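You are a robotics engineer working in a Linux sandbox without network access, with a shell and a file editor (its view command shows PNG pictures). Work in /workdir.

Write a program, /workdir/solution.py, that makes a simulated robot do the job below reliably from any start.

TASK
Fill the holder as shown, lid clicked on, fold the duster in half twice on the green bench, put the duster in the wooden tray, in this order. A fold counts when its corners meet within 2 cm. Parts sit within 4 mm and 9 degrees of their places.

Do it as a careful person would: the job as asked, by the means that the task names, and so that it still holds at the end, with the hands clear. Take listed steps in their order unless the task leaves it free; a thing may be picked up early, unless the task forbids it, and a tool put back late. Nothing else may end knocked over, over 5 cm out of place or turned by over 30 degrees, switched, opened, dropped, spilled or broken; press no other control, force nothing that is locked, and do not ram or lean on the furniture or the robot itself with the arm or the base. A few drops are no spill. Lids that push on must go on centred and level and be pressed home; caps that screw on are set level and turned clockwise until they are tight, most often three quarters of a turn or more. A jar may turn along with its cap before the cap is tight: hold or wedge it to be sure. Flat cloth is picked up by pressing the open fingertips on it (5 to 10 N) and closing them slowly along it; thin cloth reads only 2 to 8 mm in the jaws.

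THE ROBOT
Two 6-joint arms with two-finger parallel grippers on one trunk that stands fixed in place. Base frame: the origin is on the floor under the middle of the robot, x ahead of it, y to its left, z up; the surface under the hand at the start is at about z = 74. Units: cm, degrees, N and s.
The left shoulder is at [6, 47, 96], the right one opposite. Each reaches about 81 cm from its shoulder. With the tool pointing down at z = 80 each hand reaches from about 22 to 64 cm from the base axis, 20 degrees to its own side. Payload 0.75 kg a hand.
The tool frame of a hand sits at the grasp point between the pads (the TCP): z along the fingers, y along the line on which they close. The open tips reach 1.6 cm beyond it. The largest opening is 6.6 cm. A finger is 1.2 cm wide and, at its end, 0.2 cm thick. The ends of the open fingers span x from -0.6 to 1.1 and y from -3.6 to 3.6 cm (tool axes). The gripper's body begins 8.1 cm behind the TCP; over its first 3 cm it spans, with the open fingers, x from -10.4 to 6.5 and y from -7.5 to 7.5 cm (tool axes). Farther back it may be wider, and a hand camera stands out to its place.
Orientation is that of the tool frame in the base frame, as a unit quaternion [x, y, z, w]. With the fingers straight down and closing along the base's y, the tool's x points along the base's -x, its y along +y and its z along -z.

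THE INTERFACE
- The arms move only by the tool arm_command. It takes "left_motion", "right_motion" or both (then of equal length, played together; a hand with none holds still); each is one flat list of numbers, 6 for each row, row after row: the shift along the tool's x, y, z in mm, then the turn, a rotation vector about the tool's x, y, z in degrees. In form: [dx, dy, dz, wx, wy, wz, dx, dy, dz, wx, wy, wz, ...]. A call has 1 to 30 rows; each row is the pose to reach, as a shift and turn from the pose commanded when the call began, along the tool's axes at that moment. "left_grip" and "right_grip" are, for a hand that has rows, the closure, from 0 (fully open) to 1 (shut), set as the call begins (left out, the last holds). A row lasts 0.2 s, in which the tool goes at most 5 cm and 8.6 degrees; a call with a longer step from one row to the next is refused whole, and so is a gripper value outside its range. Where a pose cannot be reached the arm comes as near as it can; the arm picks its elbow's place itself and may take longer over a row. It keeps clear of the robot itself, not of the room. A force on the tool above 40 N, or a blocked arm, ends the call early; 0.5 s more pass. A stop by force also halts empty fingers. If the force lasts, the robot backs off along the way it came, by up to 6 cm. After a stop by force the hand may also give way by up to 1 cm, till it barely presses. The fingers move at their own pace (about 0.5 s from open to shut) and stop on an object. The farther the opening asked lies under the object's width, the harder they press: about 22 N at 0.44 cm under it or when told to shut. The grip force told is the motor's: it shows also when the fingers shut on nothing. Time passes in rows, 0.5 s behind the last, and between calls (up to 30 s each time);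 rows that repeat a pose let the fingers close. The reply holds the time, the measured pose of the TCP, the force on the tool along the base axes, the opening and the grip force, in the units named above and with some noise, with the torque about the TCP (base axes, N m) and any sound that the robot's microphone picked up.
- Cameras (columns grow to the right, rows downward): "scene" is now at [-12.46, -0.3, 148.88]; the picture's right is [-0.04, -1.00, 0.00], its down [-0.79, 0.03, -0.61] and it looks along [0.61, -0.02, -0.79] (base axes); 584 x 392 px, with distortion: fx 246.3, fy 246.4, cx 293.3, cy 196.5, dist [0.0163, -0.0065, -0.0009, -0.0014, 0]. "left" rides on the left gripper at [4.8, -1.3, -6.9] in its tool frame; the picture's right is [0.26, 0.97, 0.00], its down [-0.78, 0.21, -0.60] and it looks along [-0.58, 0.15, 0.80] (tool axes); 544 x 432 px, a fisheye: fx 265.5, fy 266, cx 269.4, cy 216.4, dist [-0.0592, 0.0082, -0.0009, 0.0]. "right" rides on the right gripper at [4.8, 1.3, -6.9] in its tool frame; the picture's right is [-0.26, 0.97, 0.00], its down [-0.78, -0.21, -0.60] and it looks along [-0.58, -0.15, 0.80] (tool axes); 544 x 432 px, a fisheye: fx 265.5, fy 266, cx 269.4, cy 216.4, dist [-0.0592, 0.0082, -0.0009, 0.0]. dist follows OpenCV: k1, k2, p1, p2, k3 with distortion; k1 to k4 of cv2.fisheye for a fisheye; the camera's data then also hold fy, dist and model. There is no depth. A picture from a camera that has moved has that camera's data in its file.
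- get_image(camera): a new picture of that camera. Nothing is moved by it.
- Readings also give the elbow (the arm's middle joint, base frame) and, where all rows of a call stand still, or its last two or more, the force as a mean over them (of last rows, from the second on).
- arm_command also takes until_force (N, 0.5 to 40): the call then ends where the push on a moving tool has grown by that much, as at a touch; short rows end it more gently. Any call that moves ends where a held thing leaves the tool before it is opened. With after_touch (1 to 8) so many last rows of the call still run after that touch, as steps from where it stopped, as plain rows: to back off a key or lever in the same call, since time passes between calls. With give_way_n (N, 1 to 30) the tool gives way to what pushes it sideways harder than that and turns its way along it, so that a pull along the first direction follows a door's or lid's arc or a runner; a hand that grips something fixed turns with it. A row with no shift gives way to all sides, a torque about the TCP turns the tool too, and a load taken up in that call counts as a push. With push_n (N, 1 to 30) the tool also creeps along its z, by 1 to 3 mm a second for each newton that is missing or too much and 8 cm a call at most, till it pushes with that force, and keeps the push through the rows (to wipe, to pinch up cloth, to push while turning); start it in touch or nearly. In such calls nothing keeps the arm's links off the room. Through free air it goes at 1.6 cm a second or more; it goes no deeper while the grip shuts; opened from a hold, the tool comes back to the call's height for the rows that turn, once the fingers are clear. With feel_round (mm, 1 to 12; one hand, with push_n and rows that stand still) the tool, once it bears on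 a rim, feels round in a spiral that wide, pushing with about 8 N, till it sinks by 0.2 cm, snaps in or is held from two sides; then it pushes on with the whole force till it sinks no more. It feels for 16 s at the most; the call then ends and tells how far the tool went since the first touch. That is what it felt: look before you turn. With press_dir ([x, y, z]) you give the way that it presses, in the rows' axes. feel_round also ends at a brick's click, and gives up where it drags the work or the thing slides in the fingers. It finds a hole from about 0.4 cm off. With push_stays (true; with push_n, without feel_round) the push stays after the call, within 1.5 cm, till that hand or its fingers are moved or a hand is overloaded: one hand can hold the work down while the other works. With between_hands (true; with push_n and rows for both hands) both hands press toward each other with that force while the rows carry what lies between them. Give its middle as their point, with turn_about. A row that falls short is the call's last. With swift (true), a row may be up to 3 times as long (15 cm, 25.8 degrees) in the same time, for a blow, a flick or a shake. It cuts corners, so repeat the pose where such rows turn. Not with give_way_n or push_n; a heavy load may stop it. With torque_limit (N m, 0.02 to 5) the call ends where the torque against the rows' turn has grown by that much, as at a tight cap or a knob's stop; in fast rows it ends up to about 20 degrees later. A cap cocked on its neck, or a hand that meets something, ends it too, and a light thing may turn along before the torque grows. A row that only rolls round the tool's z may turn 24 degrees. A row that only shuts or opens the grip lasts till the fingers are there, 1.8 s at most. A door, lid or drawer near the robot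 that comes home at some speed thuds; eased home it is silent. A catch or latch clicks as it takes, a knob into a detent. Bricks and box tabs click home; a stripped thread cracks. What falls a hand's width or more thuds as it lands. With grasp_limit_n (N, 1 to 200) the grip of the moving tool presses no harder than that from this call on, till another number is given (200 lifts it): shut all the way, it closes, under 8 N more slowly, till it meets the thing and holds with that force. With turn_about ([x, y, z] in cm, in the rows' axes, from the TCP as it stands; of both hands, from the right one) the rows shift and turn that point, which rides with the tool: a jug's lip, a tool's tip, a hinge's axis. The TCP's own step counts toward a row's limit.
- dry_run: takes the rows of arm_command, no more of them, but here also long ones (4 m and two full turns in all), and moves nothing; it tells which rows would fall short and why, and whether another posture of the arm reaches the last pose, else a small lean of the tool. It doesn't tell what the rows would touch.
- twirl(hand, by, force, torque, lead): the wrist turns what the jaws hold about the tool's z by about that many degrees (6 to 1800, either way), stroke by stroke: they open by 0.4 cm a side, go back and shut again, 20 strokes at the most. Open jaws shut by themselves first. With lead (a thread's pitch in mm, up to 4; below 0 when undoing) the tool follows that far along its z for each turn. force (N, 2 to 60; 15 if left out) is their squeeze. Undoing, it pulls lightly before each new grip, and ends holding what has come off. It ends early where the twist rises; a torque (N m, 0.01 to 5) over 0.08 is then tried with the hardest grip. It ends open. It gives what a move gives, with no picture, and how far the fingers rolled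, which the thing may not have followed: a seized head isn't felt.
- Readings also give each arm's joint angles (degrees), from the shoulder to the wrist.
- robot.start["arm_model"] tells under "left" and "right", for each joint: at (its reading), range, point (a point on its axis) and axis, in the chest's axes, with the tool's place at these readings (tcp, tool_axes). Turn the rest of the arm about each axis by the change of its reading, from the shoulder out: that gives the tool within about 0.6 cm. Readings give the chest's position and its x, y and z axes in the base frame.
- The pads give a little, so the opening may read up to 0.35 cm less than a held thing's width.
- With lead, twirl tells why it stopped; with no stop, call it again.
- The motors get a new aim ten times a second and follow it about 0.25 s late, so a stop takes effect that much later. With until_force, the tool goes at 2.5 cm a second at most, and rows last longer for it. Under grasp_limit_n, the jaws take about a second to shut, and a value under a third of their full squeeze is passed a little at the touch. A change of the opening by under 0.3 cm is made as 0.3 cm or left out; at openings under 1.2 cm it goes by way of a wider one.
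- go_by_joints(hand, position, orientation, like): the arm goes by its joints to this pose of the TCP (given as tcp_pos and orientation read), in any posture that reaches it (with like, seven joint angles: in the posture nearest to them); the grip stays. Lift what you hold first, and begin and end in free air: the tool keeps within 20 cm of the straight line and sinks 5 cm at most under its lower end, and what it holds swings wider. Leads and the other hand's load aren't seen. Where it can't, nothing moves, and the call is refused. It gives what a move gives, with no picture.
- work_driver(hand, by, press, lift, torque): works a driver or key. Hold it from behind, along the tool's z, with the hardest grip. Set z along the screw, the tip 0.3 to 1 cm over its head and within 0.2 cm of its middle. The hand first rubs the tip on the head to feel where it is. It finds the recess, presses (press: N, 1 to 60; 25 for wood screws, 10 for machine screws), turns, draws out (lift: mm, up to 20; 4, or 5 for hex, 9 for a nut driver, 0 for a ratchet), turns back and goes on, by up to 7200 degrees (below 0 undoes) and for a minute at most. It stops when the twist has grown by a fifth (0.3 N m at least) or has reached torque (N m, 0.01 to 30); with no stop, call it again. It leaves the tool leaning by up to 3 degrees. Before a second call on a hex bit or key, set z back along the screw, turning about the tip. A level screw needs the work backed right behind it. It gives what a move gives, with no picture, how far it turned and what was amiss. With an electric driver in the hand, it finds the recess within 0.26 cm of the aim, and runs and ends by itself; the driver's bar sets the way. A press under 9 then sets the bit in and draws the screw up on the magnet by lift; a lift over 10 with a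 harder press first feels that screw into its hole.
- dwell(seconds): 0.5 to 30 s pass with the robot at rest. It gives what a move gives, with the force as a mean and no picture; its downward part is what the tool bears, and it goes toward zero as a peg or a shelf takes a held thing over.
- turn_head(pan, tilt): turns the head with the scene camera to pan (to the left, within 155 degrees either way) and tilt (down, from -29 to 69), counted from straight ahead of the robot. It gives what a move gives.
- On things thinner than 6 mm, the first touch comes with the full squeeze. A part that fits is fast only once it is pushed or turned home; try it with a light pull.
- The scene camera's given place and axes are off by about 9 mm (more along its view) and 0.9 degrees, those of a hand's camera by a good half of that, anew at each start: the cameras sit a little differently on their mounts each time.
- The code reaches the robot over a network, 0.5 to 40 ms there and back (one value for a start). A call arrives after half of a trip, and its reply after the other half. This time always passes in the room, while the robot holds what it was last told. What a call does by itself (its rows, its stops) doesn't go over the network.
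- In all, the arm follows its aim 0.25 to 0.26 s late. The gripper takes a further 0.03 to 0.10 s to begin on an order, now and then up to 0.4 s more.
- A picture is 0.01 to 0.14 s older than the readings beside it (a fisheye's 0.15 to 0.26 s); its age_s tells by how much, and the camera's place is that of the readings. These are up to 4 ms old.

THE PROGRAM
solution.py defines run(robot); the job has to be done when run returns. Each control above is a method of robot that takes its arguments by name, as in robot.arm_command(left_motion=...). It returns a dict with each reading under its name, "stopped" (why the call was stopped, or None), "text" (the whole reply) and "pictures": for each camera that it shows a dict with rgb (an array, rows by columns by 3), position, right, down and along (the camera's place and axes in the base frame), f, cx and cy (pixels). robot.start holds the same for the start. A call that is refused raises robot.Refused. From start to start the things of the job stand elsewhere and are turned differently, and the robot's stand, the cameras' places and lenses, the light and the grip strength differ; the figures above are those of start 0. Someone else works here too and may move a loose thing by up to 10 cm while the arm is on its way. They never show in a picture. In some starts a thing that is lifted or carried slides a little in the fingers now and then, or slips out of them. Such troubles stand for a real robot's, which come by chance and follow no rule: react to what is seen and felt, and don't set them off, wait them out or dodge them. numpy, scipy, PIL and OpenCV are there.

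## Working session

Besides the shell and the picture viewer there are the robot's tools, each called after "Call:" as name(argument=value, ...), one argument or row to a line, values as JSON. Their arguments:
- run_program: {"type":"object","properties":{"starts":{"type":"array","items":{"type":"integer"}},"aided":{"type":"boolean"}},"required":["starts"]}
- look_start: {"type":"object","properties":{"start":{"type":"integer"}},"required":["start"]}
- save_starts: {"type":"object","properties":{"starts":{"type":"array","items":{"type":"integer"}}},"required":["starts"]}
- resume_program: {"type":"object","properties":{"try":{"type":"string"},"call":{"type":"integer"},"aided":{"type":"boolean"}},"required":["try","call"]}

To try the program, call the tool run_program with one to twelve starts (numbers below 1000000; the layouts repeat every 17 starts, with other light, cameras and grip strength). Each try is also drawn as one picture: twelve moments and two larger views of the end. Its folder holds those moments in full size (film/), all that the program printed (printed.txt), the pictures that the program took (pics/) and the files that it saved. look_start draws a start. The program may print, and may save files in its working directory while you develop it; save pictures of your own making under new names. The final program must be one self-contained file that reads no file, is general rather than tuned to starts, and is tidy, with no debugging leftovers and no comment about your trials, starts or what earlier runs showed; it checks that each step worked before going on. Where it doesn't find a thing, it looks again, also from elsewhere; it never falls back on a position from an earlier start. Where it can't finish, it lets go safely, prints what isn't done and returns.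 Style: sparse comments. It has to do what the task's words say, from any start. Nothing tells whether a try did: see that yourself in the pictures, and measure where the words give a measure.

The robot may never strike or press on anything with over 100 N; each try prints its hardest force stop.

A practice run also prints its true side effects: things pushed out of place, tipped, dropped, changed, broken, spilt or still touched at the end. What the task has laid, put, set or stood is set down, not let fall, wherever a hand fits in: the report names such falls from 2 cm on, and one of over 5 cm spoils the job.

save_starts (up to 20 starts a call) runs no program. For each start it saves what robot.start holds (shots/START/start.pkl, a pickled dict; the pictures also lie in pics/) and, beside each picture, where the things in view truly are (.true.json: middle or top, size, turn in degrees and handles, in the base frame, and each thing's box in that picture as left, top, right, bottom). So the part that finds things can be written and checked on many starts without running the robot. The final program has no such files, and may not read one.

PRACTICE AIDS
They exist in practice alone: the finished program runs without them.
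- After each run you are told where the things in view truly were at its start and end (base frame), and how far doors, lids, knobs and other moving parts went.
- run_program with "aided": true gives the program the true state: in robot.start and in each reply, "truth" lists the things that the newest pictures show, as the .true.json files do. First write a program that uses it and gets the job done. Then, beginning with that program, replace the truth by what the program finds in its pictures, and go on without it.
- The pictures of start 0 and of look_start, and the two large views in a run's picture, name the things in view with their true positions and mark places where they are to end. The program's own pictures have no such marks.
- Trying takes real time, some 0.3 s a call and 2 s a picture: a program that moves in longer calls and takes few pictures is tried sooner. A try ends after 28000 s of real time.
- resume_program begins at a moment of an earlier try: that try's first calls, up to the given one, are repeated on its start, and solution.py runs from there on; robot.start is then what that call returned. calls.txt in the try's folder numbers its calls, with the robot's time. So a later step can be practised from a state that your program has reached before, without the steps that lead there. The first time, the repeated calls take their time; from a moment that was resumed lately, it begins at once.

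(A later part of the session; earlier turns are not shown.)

View /workdir/pics/a.png

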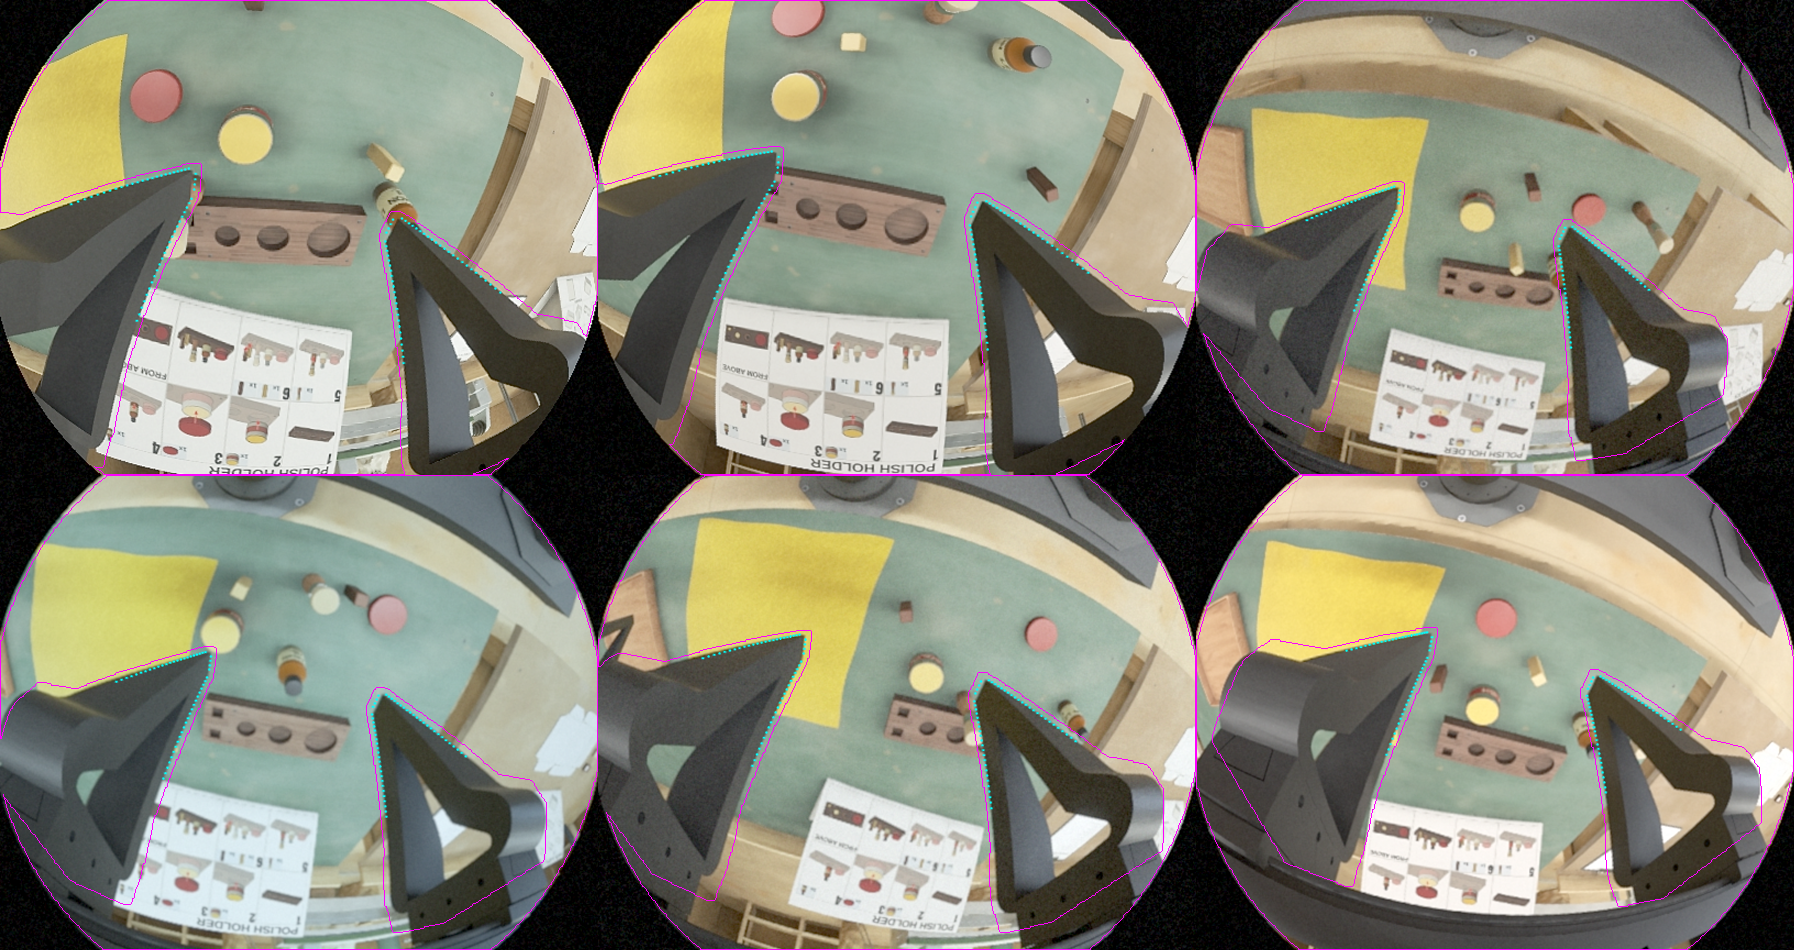

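```bash
cd /workdir; ls; ls src runs; cat src/core.py
```

```text
anchor.py
ba.py
camlib.py
colstat.py
crops.py
errfit.py
fric.py
grip.py
kin.py
lib.py
mont.py
pics
prof.py
runs
shots
show.py
solution.py
src
start0
t1.py
tab.py
tri.py
runs:
002_start1
003_start0
004_start0
004_start14
004_start9
005_start14
006_start14

src:
core.py
dev.py
t_cloth1.py
vision.py
"""Fills the polish holder, folds the duster twice and lays it in the tray (cm, degrees, N)."""
import cv2
import numpy as np
from scipy.spatial.transform import Rotation

BENCH = 74.0
UP = np.array([0.0, 0.0, 1.0])
OPEN = 6.6
TIP = 1.65


class Trouble(Exception):
    """A step that could not be done."""


# ---------------------------------------------------------------- geometry

def turn(vector):
    return cv2.Rodrigues(np.radians(np.asarray(vector, float)))[0]


def turn_of(matrix):
    return Rotation.from_matrix(matrix).as_rotvec(degrees=True)


def unit(v):
    v = np.asarray(v, float)
    return v / (np.linalg.norm(v, axis=-1, keepdims=True) + 1e-12)


def heading(v):
    return float(np.degrees(np.arctan2(v[1], v[0])))


def wrap(angle, period=360.0):
    return (angle + period / 2) % period - period / 2


class Pose:
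    def __init__(self, p=(0, 0, 0), R=None):
        self.p = np.array(p, float)
        self.R = np.eye(3) if R is None else np.array(R, float)

    def __matmul__(self, other):
        return Pose(self(other.p), self.R @ other.R)

    def __call__(self, points):
        return np.asarray(points, float) @ self.R.T + self.p

    def inverse(self):
        return Pose(-self.R.T @ self.p, self.R.T)

    def shifted(self, shift):
        return Pose(self.p + shift, self.R)

    def at_height(self, z):
        return Pose([self.p[0], self.p[1], z], self.R)

    def nudged(self, x):
        return Pose(self.p + x[:3], turn(x[3:6]) @ self.R)

    def toward(self, other, share):
        spin = turn_of(other.R @ self.R.T)
        return Pose(self.p + share * (other.p - self.p), turn(share * spin) @ self.R)

    def gap(self, other):
        return np.linalg.norm(other.p - self.p), np.linalg.norm(turn_of(other.R @ self.R.T))


def standing(x, y, yaw=0.0, z=BENCH):
    return Pose([x, y, z], turn([0, 0, yaw]))


def downward(yaw=0.0, lean=0.0):
    """Tool axes with the fingers down, the camera facing yaw and the tips swung that way by lean."""
    return turn([0, 0, yaw]) @ turn([0, -lean, 0]) @ np.diag([-1.0, 1.0, -1.0])


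def line(a, b, step=3.0):
    far, spin = a.gap(b)
    n = int(max(1, np.ceil(far / step), np.ceil(spin / 5.5)))
    return [a.toward(b, (i + 1) / n) for i in range(n)]


# ---------------------------------------------------------------- arms

JOINTS = [0, 1, 3, 4, 5, 6]
DEAD_BAND = np.array([0.27, 0.65, 0.47, 0.05, 0.10, 0.35])
SAG = np.array([0.0, -0.25, 0.0, 0.0, -0.1, 0.0])


class Arm:
    """Kinematics of one arm, with the joint and camera offsets that calibration finds."""

    def __init__(self, start, side):
        model = start["arm_model"][side]
        chest = Pose(start["chest position"], np.array(start["chest axes"]).T)
        self.side = side
        self.zero = np.array(model["at"])[JOINTS]
        self.limits = np.array(model["range"])[JOINTS]
        self.points = chest(np.array(model["point"])[JOINTS])
        self.axes = unit(np.array(model["axis"])[JOINTS] @ chest.R.T)
        tool_axes = Rotation.from_matrix(np.array(model["tool_axes"]).T).as_matrix()
        self.tool = chest @ Pose(model["tcp"], tool_axes)
        self.shoulder = self.points[1]
        self.offsets = np.zeros(6)
        self.lag = np.zeros(6)
        self.read(start)
        self.mount = self.forward(self.q).inverse() @ camera_pose(start["pictures"][side])
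        self.eye = self.mount

    def read(self, reply):
        side = self.side
        told = Pose(reply[side + "_tcp_pos"], Rotation.from_quat(reply[side + "_orientation"]).as_matrix())
        self.q = self.solve(told, np.array(reply[side + "_joint angles"])[JOINTS])[0]
        self.width = reply[side + "_width"]
        self.force = np.array(reply.get(side + "_mean force", reply[side + "_wrist_force"]))

    def chain(self, q):
        frame, axes, points = Pose(), [], []
        for axis, point, angle in zip(self.axes, self.points, q - self.zero):
            axes.append(frame.R @ axis)
            points.append(frame(point))
            R = turn(axis * angle)
            frame = frame @ Pose(point - R @ point, R)
        return frame @ self.tool, np.array(axes), np.array(points)

    def forward(self, q):
        return self.chain(q)[0]

    def solve(self, goal, q):
        q = np.array(q, float)
        for _ in range(40):
            pose, axes, points = self.chain(q)
            J = np.c_[np.cross(axes, pose.p - points), 10 * axes].T
            error = np.r_[goal.p - pose.p, 10 * np.radians(turn_of(goal.R @ pose.R.T))]
            if np.abs(error).max() < 2e-3:
                return q, True
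            step = np.degrees(np.linalg.solve(J.T @ J + 0.02 * np.eye(6), J.T @ error))
            q += step * min(1.0, 20.0 / np.abs(step).max())
        return q, False

    @property
    def pose(self):
        return self.forward(self.q + self.offsets)

    def posture(self, pose, seed=None):
        """Joint readings that put the tool at pose, or None where that is out of easy reach."""
        if seed is None:
            waist = heading(pose.p - self.shoulder) - heading(self.tool.p - self.shoulder)
            seed = np.array([self.zero[0] + waist * self.axes[0][2], 25, 85, 0, 70, 0.0])
            seed[5] = wrap(turn_of(self.forward(seed).R.T @ pose.R)[2] * (self.axes[5] @ self.tool.R[:, 2]))
        q, found = self.solve(pose, seed + self.offsets)
        q = q - self.offsets
        inside = (q > self.limits[:, 0] + 4).all() and (q < self.limits[:, 1] - 4).all()
        return q if found and inside and q[2] > 14 and q[4] > 10 else None

    def joint_path(self, poses):
        path, q = [], self.q
        for pose in poses:
            q = self.posture(pose, q)
            if q is None:
                raise Trouble(f"the {self.side} hand can't reach {pose.p.round(1)}")
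            path.append(q)
        return path

    def rows(self, path, settle):
        """Rows that lead each joint by its dead band, so that the tool itself follows the path."""
        base = self.forward(self.q + self.lag + SAG).inverse()
        last, lead, aims = self.q, np.zeros(6), []
        for q in path:
            lead = np.where(np.abs(q - last) > 0.02, np.sign(q - last) * DEAD_BAND, lead)
            aims.append(q + lead)
            last = q
        if settle:
            aims += [aims[-1], aims[-1], last]
        steps = [base @ self.forward(aim + SAG) for aim in aims]
        self.aim = aims[-1]
        return [float(v) for s in steps for v in np.r_[10 * s.p, turn_of(s.R)]]


def camera_pose(picture):
    axes = np.array([picture["right"], picture["down"], picture["along"]]).T
    return Pose(picture["position"], Rotation.from_matrix(axes).as_matrix())


class Rig:
    def __init__(self, robot):
        self.robot = robot
        self.left, self.right = Arm(robot.start, "left"), Arm(robot.start, "right")
        self.arms = (self.left, self.right)

    def call(self, control, **arguments):
        try:
            reply = getattr(self.robot, control)(**arguments)
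        except self.robot.Refused as refusal:
            raise Trouble(f"{control} was refused: {refusal}")
        for arm in self.arms:
            arm.read(reply)
        return reply

    def play(self, paths, settle=True, pressing=False, **options):
        """Runs joint paths of equal length; pressing keeps what the arms fell short as their lag."""
        count = len(next(iter(paths.values())))
        for first in range(0, count, 26):
            final = first + 26 >= count
            motions = {arm.side + "_motion": arm.rows(path[first:first + 26], settle and final)
                       for arm, path in paths.items()}
            before = {arm: arm.q for arm in paths}
            reply = self.call("arm_command", **motions, **options)
            for arm, path in paths.items():
                if reply["stopped"]:
                    arm.lag = np.clip(arm.q - before[arm], -DEAD_BAND, DEAD_BAND)
                elif pressing or not (settle and final):
                    arm.lag = arm.aim - arm.q
                else:
                    arm.lag = np.zeros(6)
            if reply["stopped"]:
                break
        return reply

    def follow(self, arm, poses, step=3.0, **options):
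        path, last = [], arm.pose
        for pose in poses:
            path += line(last, pose, step)
            last = pose
        return self.play({arm: arm.joint_path(path)}, **options)

    def go(self, arm, *poses, within=None, **options):
        reply = self.follow(arm, poses, **options)
        for _ in range(4 if within else 0):
            far, spin = arm.pose.gap(poses[-1])
            if reply["stopped"] or far + spin / 8 < within:
                break
            reply = self.follow(arm, poses[-1:])
        return reply

    def grip(self, arm, width, rows=1, **options):
        closure = float(np.clip(1 - width / OPEN, 0, 1))
        return self.call("arm_command", **{arm.side + "_motion": [0.0] * 6 * rows, arm.side + "_grip": closure},
                         **options)
```

```bash
cd /workdir; cat src/vision.py; cat src/dev.py; cat lib.py; cat t1.py
```

```text
# ---------------------------------------------------------------- pictures

# Ranges of log(red/green), log(green/blue) and log(green), each counted from the bench's own colour.
COLOURS = {
    "green": ((-0.2, 0.07), (-0.12, 0.12), (-0.8, 0.5)),
    "yellow": ((0.12, 0.5), (0.27, 3.0), (-0.3, 2.0)),
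    "red": ((0.4, 3.0), (-0.25, 0.08), (-2.0, 0.6)),
    "walnut": ((0.22, 0.5), (-0.08, 0.1), (-0.65, 0.2)),
    "umber": ((0.2, 0.6), (-0.1, 0.22), (-3.0, -0.6)),
    "amber": ((0.45, 1.0), (0.22, 1.5), (-1.3, 0.2)),
    "cream": ((0.11, 0.32), (-0.03, 0.26), (-0.4, 2.0)),
    "straw": ((0.18, 0.4), (0.2, 0.48), (-0.6, 2.0)),
    "beech": ((0.3, 0.56), (0.1, 0.32), (-1.1, 0.7)),
    "black": ((0.0, 0.26), (-0.22, 0.12), (-3.0, -0.85)),
    "grey": ((0.04, 0.2), (-0.26, -0.08), (-1.3, 0.3)),
}

# The finger on the +y side with the jaws shut: corners of its sections, from the tip to the carriage.
FINGER = [((-0.15, 0.8), (0.03, 0.2), TIP), ((-1.95, 2.0), (0.55, 2.1), -3.75),
          ((-2.4, 2.75), (0.6, 2.3), -4.7), ((-2.5, 2.8), (0.6, 2.3), -5.5), ((-2.3, 2.1), (0.6, 2.4), -6.6)]


def sample(image, pixels, how=cv2.INTER_LINEAR):
    flat = np.asarray(pixels, np.float32).reshape(-1, 2)
    grid = np.zeros((len(flat) // 512 + 1, 512, 2), np.float32)
    grid.reshape(-1, 2)[:len(flat)] = flat
    values = cv2.remap(image, grid, None, how).reshape(-1, *image.shape[2:])
    return values[:len(flat)].reshape(pixels.shape[:-1] + image.shape[2:])


class View:
    """One picture, with its lens, its colours and the pixels that the hand leaves free."""

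    def __init__(self, picture, arm=None):
        self.lens = picture
        self.told = self.pose = camera_pose(picture)
        self.arm = arm
        rgb = np.ascontiguousarray(picture["rgb"], np.uint8)
        lab = cv2.cvtColor(rgb.astype(np.float32) / 255, cv2.COLOR_RGB2LAB)
        self.lab = cv2.GaussianBlur(lab * np.float32([1.5, 1.5, 1.5]), (0, 0), 0.6)
        logs = np.log(cv2.GaussianBlur(rgb.astype(np.float32), (0, 0), 0.7) + 12)
        self.tones = np.dstack([logs[..., 0] - logs[..., 1], logs[..., 1] - logs[..., 2], logs[..., 1]])
        self.maps = {}
        self.lit = np.ones(rgb.shape[:2], np.uint8)
        if arm:
            self.width = arm.width
            self.q = arm.solve(self.told @ arm.mount.inverse(), arm.q)[0]
            rows, columns = np.indices(self.lit.shape)
            radius = np.hypot(columns - picture["cx"], rows - picture["cy"])
            rim = np.percentile(radius[rgb.max(2) > 45], 99.5)
            self.lit = (radius < rim).astype(np.uint8)
        self.free = self.lit
        self.refresh()
        self.tones -= self.bench_tone()

    def refresh(self):
        if not self.arm:
            return
        self.tool = self.arm.forward(self.q + self.arm.offsets)
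        self.pose = self.tool @ self.arm.eye
        hidden = np.zeros_like(self.lit)
        for side in (-1, 1):
            rings = [np.array([[x, side * (y + self.width / 2), z] for x in xs for y in ys]) for xs, ys, z in FINGER]
            for a, b in zip(rings, rings[1:]):
                for s in np.arange(4) / 4:
                    piece = np.r_[a + s * (b - a), a + (s + 0.25) * (b - a)]
                    cv2.fillConvexPoly(hidden, cv2.convexHull(self.project(self.tool(piece)).astype(np.int32)), 1)
        self.free = self.lit & (1 - cv2.dilate(hidden, np.ones((7, 7), np.uint8)))

    def bench_tone(self):
        spots = np.mgrid[25:95:0.7, -65:65:0.7, BENCH:BENCH + 1].reshape(3, -1).T
        pixels = self.project(spots)
        tones = sample(self.tones, pixels[self.sees(pixels)])
        if len(tones) < 50:
            tones = self.tones[self.free > 0]
        unlike = tones[:, 0] + np.maximum(0, np.abs(tones[:, 1] - 0.17) - 0.15) + np.maximum(0, 4.2 - tones[:, 2])
        tone = np.median(tones[unlike <= np.percentile(unlike, 12)], 0)
        for _ in range(4):
            near = (np.abs(tones - tone) < (0.07, 0.07, 0.5)).all(1)
            tone = np.median(tones[near], 0) if near.any() else tone
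        return tone

    def project(self, points):
        x, y, z = np.moveaxis((points - self.pose.p) @ self.pose.R, -1, 0)
        k = self.lens["dist"]
        if self.lens["model"] == "fisheye":
            radius = np.hypot(x, y) + 1e-9
            angle = np.minimum(np.arctan2(radius, z), 1.8)
            a2 = angle * angle
            gain = angle * (1 + a2 * (k[0] + a2 * (k[1] + a2 * (k[2] + a2 * k[3])))) / radius
            x, y = x * gain, y * gain
        else:
            z = np.maximum(z, 0.5 * np.hypot(x, y))
            x, y = x / z, y / z
            r2 = x * x + y * y
            gain = 1 + r2 * (k[0] + r2 * k[1])
            x, y = (x * gain + 2 * k[2] * x * y + k[3] * (r2 + 2 * x * x),
                    y * gain + 2 * k[3] * x * y + k[2] * (r2 + 2 * y * y))
        return np.stack([x * self.lens["f"] + self.lens["cx"], y * self.lens["fy"] + self.lens["cy"]], -1)

    def sees(self, pixels):
        return sample(self.free, pixels, cv2.INTER_NEAREST) > 0

    def likeness(self, colours):
        """How well each pixel fits one of the colours named, from 0 to 1."""
        if colours not in self.maps:
            fits = []
            for name in colours.split():
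                low, high = np.float32(COLOURS[name]).T
                beyond = np.maximum(0, np.maximum(low - self.tones, self.tones - high)) / np.float32([0.045, 0.05, 0.15])
                fits.append(np.exp(-(beyond ** 2).sum(2)))
            self.maps[colours] = np.max(fits, 0)
        return self.maps[colours]


# ---------------------------------------------------------------- shapes

class Body:
    """A rigid thing. Its surface is given as points, its edges as points with the face beside them."""

    symmetry = None

    def __init__(self, name):
        self.name = name
        self.pose = None
        self.skin_rows, self.edge_rows, self.colours = [], [], []

    def colour_index(self, colours):
        if colours not in self.colours:
            self.colours.append(colours)
        return self.colours.index(colours)

    def add_skin(self, points, normals, colours):
        index = np.full(len(points), self.colour_index(colours))
        self.skin_rows.append(np.c_[points, np.broadcast_to(normals, points.shape), index])

    def add_edge(self, points, tangents, inward, normals, colours):
        vectors = [np.broadcast_to(v, points.shape) for v in (tangents, inward, normals)]
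        self.edge_rows.append(np.column_stack([points, *vectors, np.full(len(points), self.colour_index(colours))]))

    def add_border(self, corners, normal, colours, spacing, sign=1):
        """Straight edges round a face, or with sign -1 round a hole in it."""
        corners = np.array(corners, float)
        for a, b in zip(corners, np.roll(corners, -1, 0)):
            n = max(2, int(np.linalg.norm(b - a) / spacing))
            inward = unit(np.cross(normal, b - a))
            inward *= sign * np.sign(inward @ (corners.mean(0) - a))
            self.add_edge(a + np.outer((np.arange(n) + 1) / (n + 1), b - a), unit(b - a), inward, normal, colours)

    def add_block(self, half_x, half_y, height, top, sides, spacing):
        foot = np.array([[half_x, half_y, 0], [-half_x, half_y, 0], [-half_x, -half_y, 0], [half_x, -half_y, 0]])
        self.add_border(foot + height * UP, UP, top, spacing)
        for a, b in zip(foot, np.roll(foot, -1, 0)) if sides else ():
            self.add_border([a, b, b + height * UP, a + height * UP], unit(a + b), sides, spacing)

    def finish(self):
        self.skin, self.edges = np.vstack(self.skin_rows), np.vstack(self.edge_rows)

    def contour(self, eye):
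        """The edges seen from eye, in the body's own frame."""
        facing = (unit(eye - self.edges[:, :3]) * self.edges[:, 9:12]).sum(1)
        return self.edges[facing > 0.12]

    def depth_outside(self, points):
        """Roughly how far points in the body's own frame lie outside it."""
        across = np.abs(points[..., :2]) - self.half
        along = np.abs(points[..., 2] - self.height / 2) - self.height / 2
        beyond = np.concatenate([across, along[..., None]], -1)
        return np.linalg.norm(np.maximum(beyond, 0), axis=-1) + np.minimum(beyond.max(-1), 0)

    def hides(self, points, eye):
        rays = points[:, None] + unit(eye - points)[:, None] * (0.2 + 16 * np.linspace(0, 1, 36)[:, None] ** 1.6)
        return (self.depth_outside(self.pose.inverse()(rays)) < -0.04).any(1)


def ring(n):
    angles = (np.arange(n) + 0.5) * 2 * np.pi / n
    out = np.c_[np.cos(angles), np.sin(angles), np.zeros(n)]
    return out, np.cross(UP, out)


class Turned(Body):
    """A round thing, from its profile: rows of radius, height and the colours up to the next row."""

    def __init__(self, name, profile):
        super().__init__(name)
        self.radii, self.levels = np.array([row[:2] for row in profile], float).T
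        self.radius, self.height = self.radii.max(), self.levels.max()
        self.bands = []
        for i, (r0, z0, colours) in enumerate(profile[:-1]):
            if not colours:
                continue
            r1, z1 = profile[i + 1][:2]
            length = np.hypot(r1 - r0, z1 - z0)
            dr, dz = (r1 - r0) / length, (z1 - z0) / length
            self.bands.append((r0, z0, dr, dz, length, self.colour_index(colours)))
            for r, z, sign, neighbour in ((r0, z0, 1, profile[i - 1]), (r1, z1, -1, profile[i + 1])):
                if r > 0 and neighbour[2] != colours:
                    out, along = ring(int(12 + 14 * r))
                    self.add_edge(r * out + z * UP, along, sign * (dr * out + dz * UP), dz * out - dr * UP, colours)
            n = int(np.ceil(length / 1.0))
            for s in (np.arange(n) + 0.5) * length / n:
                out = ring(int(4 + 4 * (r0 + s * dr)))[0]
                self.add_skin((r0 + s * dr) * out + (z0 + s * dz) * UP, dz * out - dr * UP, colours)
        self.finish()

    def contour(self, eye):
        rows = [super().contour(eye)]
        for r0, z0, dr, dz, length, index in self.bands:
            cosine = (r0 + dr * (eye[2] - z0) / (dz + 1e-9)) / np.hypot(*eye[:2])
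            if abs(cosine) > 0.92 or length < 0.6:
                continue
            s = np.arange(0.2, length - 0.1, 0.3)[:, None]
            for angle in np.arctan2(eye[1], eye[0]) + np.array([-1, 1]) * np.arccos(cosine):
                out = np.array([np.cos(angle), np.sin(angle), 0])
                normal, along = dz * out - dr * UP, dr * out + dz * UP
                rest = np.tile(np.r_[along, -normal, normal, index], (len(s), 1))
                rows.append(np.c_[r0 * out + z0 * UP + s * along, rest])
        return np.vstack(rows)

    def depth_outside(self, points):
        z = points[..., 2]
        across = np.hypot(points[..., 0], points[..., 1]) - np.interp(z, self.levels[:-1], self.radii[:-1])
        along = np.abs(z - self.height / 2) - self.height / 2
        return np.hypot(np.maximum(across, 0), np.maximum(along, 0)) + np.minimum(np.maximum(across, along), 0)


class Stick(Body):
    symmetry, half, radius, height = 90, (0.8, 0.8), 0.8, 6.2

    def __init__(self, name, colours):
        super().__init__(name)
        self.add_block(0.78, 0.78, 6.17, colours, colours, 0.25)
        for yaw in range(0, 360, 90):
            face = np.array([[0.8, y, z] for y in (-0.35, 0.35) for z in np.arange(0.6, 6, 1.0)])
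            self.add_skin(face @ turn([0, 0, yaw]).T, turn([0, 0, yaw])[:, 0], colours)
        self.add_skin(0.45 * ring(4)[0] + self.height * UP, UP, colours)
        self.finish()


class Holder(Body):
    """The block's +y end has the tin's socket; its +x side is the far one in the leaflet."""

    symmetry, half, height = 360, (4.0, 11.5), 2.38
    sockets = {"tin": (0, 7.6, 2.7), "bottle": (0, 0.8, 1.9), "brush": (0, -4.6, 1.5),
               "pale stick": (-2.1, -9.4, 0.9), "dark stick": (2.1, -9.4, 0.9)}

    def __init__(self):
        super().__init__("holder")
        self.add_block(*self.half, self.height, "walnut", None, 0.4)
        top = np.mgrid[-3.3:3.4:1.1, -10.8:10.9:1.2, self.height:self.height + 1].reshape(3, -1).T
        for name, (x, y, r) in self.sockets.items():
            centre = np.array([x, y, self.height])
            if "stick" in name:
                self.add_border(centre + r * 2 ** 0.5 * ring(4)[0], UP, "walnut", 0.25, -1)
            else:
                out, along = ring(int(12 + 14 * r))
                self.add_edge(centre + r * out, along, out, UP, "walnut")
            self.add_skin(centre + 0.5 * r * ring(10)[0], UP, "umber walnut" if r > 2 else "umber")
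            top = top[np.linalg.norm(top - centre, axis=1) > r + 0.4]
        self.add_skin(top, UP, "walnut")
        self.finish()
        self.halo = halo(4.9, 12.4, self.height)


class Tray(Body):
    symmetry, half, height, floor = 90, (12.5, 12.5), 3.0, 0.5

    def __init__(self):
        super().__init__("tray")
        self.add_block(*self.half, self.height, "beech walnut", "beech umber", 0.7)
        self.edges = np.vstack(self.edge_rows)
        self.edge_rows = [self.edges[np.abs(self.edges[:, :2]).min(1) < 11]]
        self.add_skin(np.mgrid[-11.5:11.6:2.3, -11.5:11.6:2.3, 2.5:3].reshape(3, -1).T, UP, "beech umber walnut")
        self.finish()
        self.halo = halo(14.0, 14.0, 1.5)


def halo(half_x, half_y, z):
    """Points just outside a block, where the bench is expected to show."""
    xs, ys = np.arange(-half_x, half_x, 1.0), np.arange(-half_y, half_y, 1.0)
    return np.array([[s * x, s * half_y, z] for x in xs for s in (-1, 1)] + [[s * half_x, s * y, z] for y in ys for s in (-1, 1)])


class Fingers(Body):
    """The outline of both fingers, in the tool frame."""

    def __init__(self, width):
        super().__init__("fingers")
        for side in (-1, 1):
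            for a, b, inward in FINGER_LINES:
                a, b = (np.array([x, side * (y + width / 2), z]) for x, y, z in (a, b))
                n = int(5 * np.linalg.norm(b - a))
                points = a + np.outer((np.arange(n) + 1) / (n + 1), b - a)
                self.add_edge(points, unit(b - a), np.multiply(inward, (1, side, 1)), UP, "black grey")
        self.edges = np.vstack(self.edge_rows)

    def contour(self, eye):
        return self.edges


FINGER_LINES = [((-0.15, 0.06, 1.66), (-1.6, 0.45, -2.8), (0, 1, 0)),
                ((0.8, 0.2, 1.66), (1.75, 1.7, -2.8), (-0.5, -1, 0)),
                ((-0.15, 0.06, 1.66), (0.8, 0.06, 1.66), (0, 0, -1))]


def make_parts():
    return [
        Turned("tin", [(2.6, 0, None), (2.6, 1.3, "red beech"), (2.6, 2.9, None), (2.6, 4.1, None),
                       (2.48, 4.2, "yellow"), (0, 4.2, None)]),
        Turned("lid", [(2.85, 0.03, "red"), (2.85, 1.1, None), (2.8, 1.18, "red walnut"), (0, 1.2, None)]),
        Turned("bottle", [(1.8, 0.05, "umber black amber"), (1.8, 1.9, "cream"), (1.8, 5.1, "amber"),
                          (1.8, 6.0, "amber"), (0.85, 7.5, None), (1.03, 7.7, "black"), (1.03, 9.3, "grey black"),
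                          (0, 9.4, None)]),
        Turned("brush", [(1.4, 0.05, "beech umber"), (1.4, 2.0, "beech umber"), (0.85, 5.0, "beech umber"),
                         (1.1, 6.5, None), (1.12, 8.15, "cream straw"), (1.38, 10.9, None), (1.3, 11.15, "cream"),
                         (0, 11.2, None)]),
        Stick("pale stick", "straw cream"),
        Stick("dark stick", "umber walnut"),
    ]


# ---------------------------------------------------------------- finding and fitting

def appearance(body, R, places, views, others=()):
    """For each place: how well the body's colours show there, turned by R, from -1 to 1."""
    points, normals, index = body.skin[:, :3] @ R.T, body.skin[:, 3:6] @ R.T, body.skin[:, 6]
    gains, weights = np.zeros(len(places)), np.zeros(len(places))
    for view in views:
        free = view.free & (1 - covered(view, others))
        ray = unit(view.pose.p - places - points.mean(0))
        facing = ray @ normals.T
        pixels = view.project(places[:, None] + points)
        weight = np.maximum(facing - 0.1, 0) * sample(free, pixels, cv2.INTER_NEAREST)
        fit = np.zeros(weight.shape)
        for i, colours in enumerate(body.colours):
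            fit[:, index == i] = sample(view.likeness(colours), pixels[:, index == i])
        total = np.maximum(facing - 0.1, 0).sum(1) + 1e-6
        share = weight.sum(1) / total
        gain = (weight * (2 * fit - 1)).sum(1) / total
        if hasattr(body, "halo"):
            pixels = view.project(places[:, None] + body.halo @ R.T)
            weight = sample(free, pixels, cv2.INTER_NEAREST)
        else:
            pixels = view.project(places[:, None] + points + 0.8 * (normals - facing[..., None] * ray[:, None]))
            weight = (np.abs(facing) < 0.35) * sample(free, pixels, cv2.INTER_NEAREST)
        clutter = 1 - sample(view.likeness("green"), pixels)
        gains += gain - 0.7 * share * (weight * clutter).sum(1) / (weight.sum(1) + 1e-6)
        weights += share
    return gains / (weights + 0.15 * len(views) ** 0.5)


def covered(view, bodies):
    mask = np.zeros_like(view.free)
    for body in bodies:
        points = body.pose(np.r_[body.skin[:, :3], body.edges[:, :3]])
        cv2.fillConvexPoly(mask, cv2.convexHull(view.project(points).astype(np.int32)), 1)
    return mask


def search(body, views, xs, ys, turns, z=BENCH, others=()):
    """The best score and pose of the body on a grid of places, for any of the rotations given."""
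    places = np.array([[x, y, z] for x in xs for y in ys])
    best = (-np.inf, None)
    for R in turns:
        scores = appearance(body, R, places, views, others)
        if scores.max() > best[0]:
            best = (scores.max(), Pose(places[scores.argmax()], R))
    return best


def search_near(body, views, pose, reach, step, yaws=(0,), others=()):
    offsets = np.arange(-reach, reach + step / 2, step)
    turns = [turn([0, 0, yaw]) @ pose.R for yaw in yaws]
    return search(body, views, pose.p[0] + offsets, pose.p[1] + offsets, turns, pose.p[2], others)


def match_edges(body, pose, view, reach, others):
    """Pairs the body's visible edge points with the picture's edges within reach pixels."""
    rows = body.contour(pose.inverse()(view.pose.p))
    points = pose(rows[:, :3])
    pixels = view.project(points)
    own = isinstance(body, Fingers)
    keep = sample(view.lit if own else view.free, pixels, cv2.INTER_NEAREST) > 0
    for other in others:
        keep[keep] = ~other.hides(points[keep], view.pose.p)
    if isinstance(body, Turned):
        before, body.pose = body.pose, pose
        keep[keep] = ~body.hides(points[keep], view.pose.p)
        body.pose = before
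    rows, points, pixels = rows[keep], points[keep], pixels[keep]
    along = unit(view.project(points + 0.01 * rows[:, 3:6] @ pose.R.T) - pixels)
    across = np.c_[-along[:, 1], along[:, 0]]
    across *= np.sign((across * (view.project(points + 0.01 * rows[:, 6:9] @ pose.R.T) - pixels)).sum(1))[:, None]
    steps = np.arange(-reach - 1.0, reach + 1.1, 0.5)
    track = pixels[:, None] + across[:, None] * steps[:, None]
    profile = sum(sample(view.lab, track + k * along[:, None]) for k in (-1.2, 0, 1.2)) / 3
    slope = np.linalg.norm(profile[:, 2:] - profile[:, :-2], axis=2)
    steps, track = steps[1:-1], track[:, 1:-1]
    fit = np.zeros(slope.shape)
    for i, colours in enumerate(body.colours):
        mine = rows[:, 12] == i
        fit[mine] = sample(view.likeness(colours), track[mine] + 2 * across[mine, None])
    peak = np.zeros(slope.shape, bool)
    peak[:, 1:-1] = (slope[:, 1:-1] >= slope[:, :-2]) & (slope[:, 1:-1] > slope[:, 2:])
    peak &= sample(view.lit if own else view.free, track, cv2.INTER_NEAREST) > 0
    merit = peak * (slope > 3) * np.sqrt(slope) * (0.25 + fit) * np.exp(-0.5 * (steps / reach) ** 2)
    n, i = np.arange(len(rows)), np.clip(merit.argmax(1), 1, len(steps) - 2)
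    a, b, c = slope[n, i - 1], slope[n, i], slope[n, i + 1]
    found = merit[n, i] > 0
    offset = steps[i] + 0.25 * (a - c) / np.minimum(a - 2 * b + c, -1e-6)
    weight = np.minimum(b / 10, 1) * (0.3 + 0.7 * fit[n, i])
    return rows[found, :3], (pixels + across * offset[:, None])[found], across[found], weight[found], len(rows)


class Fit:
    """A body's pose fitted to the edges in views; spread is how far it may stray (cm and degrees)."""

    def __init__(self, body, views, guess, spread, reaches=(6, 4, 2.5, 2), others=(), pivot=(0, 0, 0)):
        stiffness = np.diag(1 / np.square(spread))
        pose = guess
        for reach in reaches:
            matches = [match_edges(body, pose, view, reach, others) for view in views]
            for _ in range(4):
                J, misses, weights = self.equations(pose, pivot, views, matches)
                scale = max(0.5, reach / 4)
                weights = weights / (1 + (misses / scale) ** 2) / (2.5 * scale) ** 2
                self.information = J.T @ (J * weights[:, None])
                strayed = np.r_[pose(pivot) - guess(pivot), turn_of(pose.R @ guess.R.T)]
                x = -np.linalg.solve(self.information + stiffness, J.T @ (weights * misses) + stiffness @ strayed)
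                R = turn(x[3:]) @ pose.R
                pose = Pose(pose(pivot) + x[:3] - R @ pivot, R)
        self.pose = pose
        self.expected = sum(match[4] for match in matches)
        self.support = (np.abs(misses) < 1.0).sum() / max(self.expected, 25)
        self.doubt = np.sqrt(np.diag(np.linalg.inv(self.information + stiffness)))

    @staticmethod
    def equations(pose, pivot, views, matches):
        blocks = []
        for view, (local, pixels, across, weight, _) in zip(views, matches):
            points = pose(local)
            now = view.project(points)
            slope = np.column_stack([((view.project(points + 1e-3 * e) - now) * across).sum(1) / 1e-3 for e in np.eye(3)])
            spin = np.radians(np.cross(points - pose(pivot), slope))
            blocks.append(np.c_[slope, spin, ((now - pixels) * across).sum(1), weight])
        table = np.vstack(blocks)
        return table[:, :6], table[:, 6], table[:, 7]


# ---- development only
import pickle, time
np.set_printoptions(precision=2, suppress=True, linewidth=200)


class Spy:
    def __init__(self, robot):
        self._r = robot; self.start = robot.start; self.Refused = robot.Refused
        self.log = []; self.truth = {}; self.n = 0; self.note(robot.start)

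    def note(self, r):
        for t in r.get("truth") or []:
            self.truth[t["name"] + ("_top" if "top" in t else "")] = t

    def __getattr__(self, name):
        def f(**kw):
            r = getattr(self._r, name)(**kw); self.n += 1
            self.note(r)
            self.log.append((name, kw, {k: v for k, v in r.items() if k != "text"}))
            extra = {k: v for k, v in r.items() if v is not None and not k.startswith(("left_", "right_", "chest", "head", "left j", "right j")) and k not in ("t", "text", "truth", "pictures", "taken")}
            if extra: print("   #%d" % self.n, extra)
            return r
        return f

    def save(self):
        pickle.dump(dict(start=self.start, log=self.log), open("log.pkl", "wb"))
import pickle,json,sys,os
for f in os.environ.get('MODS','core vision').split():
    exec(compile(open(f'/workdir/src/{f}.py').read(),f'/workdir/src/{f}.py','exec'))
np.set_printoptions(precision=2,suppress=True,linewidth=200)
def draw(view,bodies,sc=2,box=None,gamma=.8):
    im=cv2.resize((255*(view.lens['rgb']/255.)**gamma).astype(np.uint8),None,fx=sc,fy=sc,interpolation=2)
    cv2.drawContours(im,cv2.findContours(cv2.resize(view.free,None,fx=sc,fy=sc,interpolation=0),1,1)[0],-1,(255,0,255),1)
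    for b,pose in bodies:
        l,px,ac,w,n=match_edges(b,pose,view,2,[])
        for u in view.project(pose(b.contour(pose.inverse()(view.pose.p))[:,:3]))*sc+(sc-1)/2: cv2.circle(im,(int(u[0]*16),int(u[1]*16)),10,(0,255,255),-1,16,4)
    if box: im=im[int(box[1]*sc):int(box[3]*sc),int(box[0]*sc):int(box[2]*sc)]
    return im
def sheet(ims,cols,name='pics/a.png'):
    ims=list(ims)
    while len(ims)%cols: ims.append(ims[0]*0)
    cv2.imwrite(name,np.vstack([np.hstack(ims[i:i+cols]) for i in range(0,len(ims),cols)])[:,:,::-1])
def truth(s):
    T={}
    for c in ['scene','left','right']:
        for t in json.load(open(f'/workdir/shots/{s%17}/pics/000_{c}.true.json'))['things']: T[t['name']+('_top' if 'top' in t else '')]=t
    return T
NAMES={'tin':'polish tin','lid':'red lid','bottle':'lemon oil bottle','brush':'round wax brush','pale stick':'pale filler stick','dark stick':'dark filler stick'}
from lib import *
ims=[];D=[]
for s in range(17):
    st=pickle.load(open(f'shots/{s}/start.pkl','rb'))
    for side in('left','right'):
        arm=Arm(st,side);v=View(st['pictures'][side],arm);F=Fingers(v.width)
        best=None
        for dz in(-.8,0,.8):
          for dx in (-.5,0,.5):
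            f=Fit(F,[v],v.tool.shifted(v.tool.R@[dx,0,dz]),[.5,.5,.6,.4,.4,.4],(25,15,8,4,2,2),pivot=arm.mount.p)
            if best is None or f.support>best.support: best=f
        f=best;arm.eye=f.pose.inverse()@v.pose;v.refresh()
        d=np.r_[arm.eye.p-arm.mount.p,turn_of(arm.eye.R@arm.mount.R.T)];D.append(d)
        print(s,side,'%.2f'%f.support,d,f.doubt)
        if s in(0,5,10,15,3,13) and side=='left':ims.append(draw(v,[(F,v.tool)],1.1,gamma=.6))
print(np.mean(D,0),np.std(D,0));sheet(ims,3)
```

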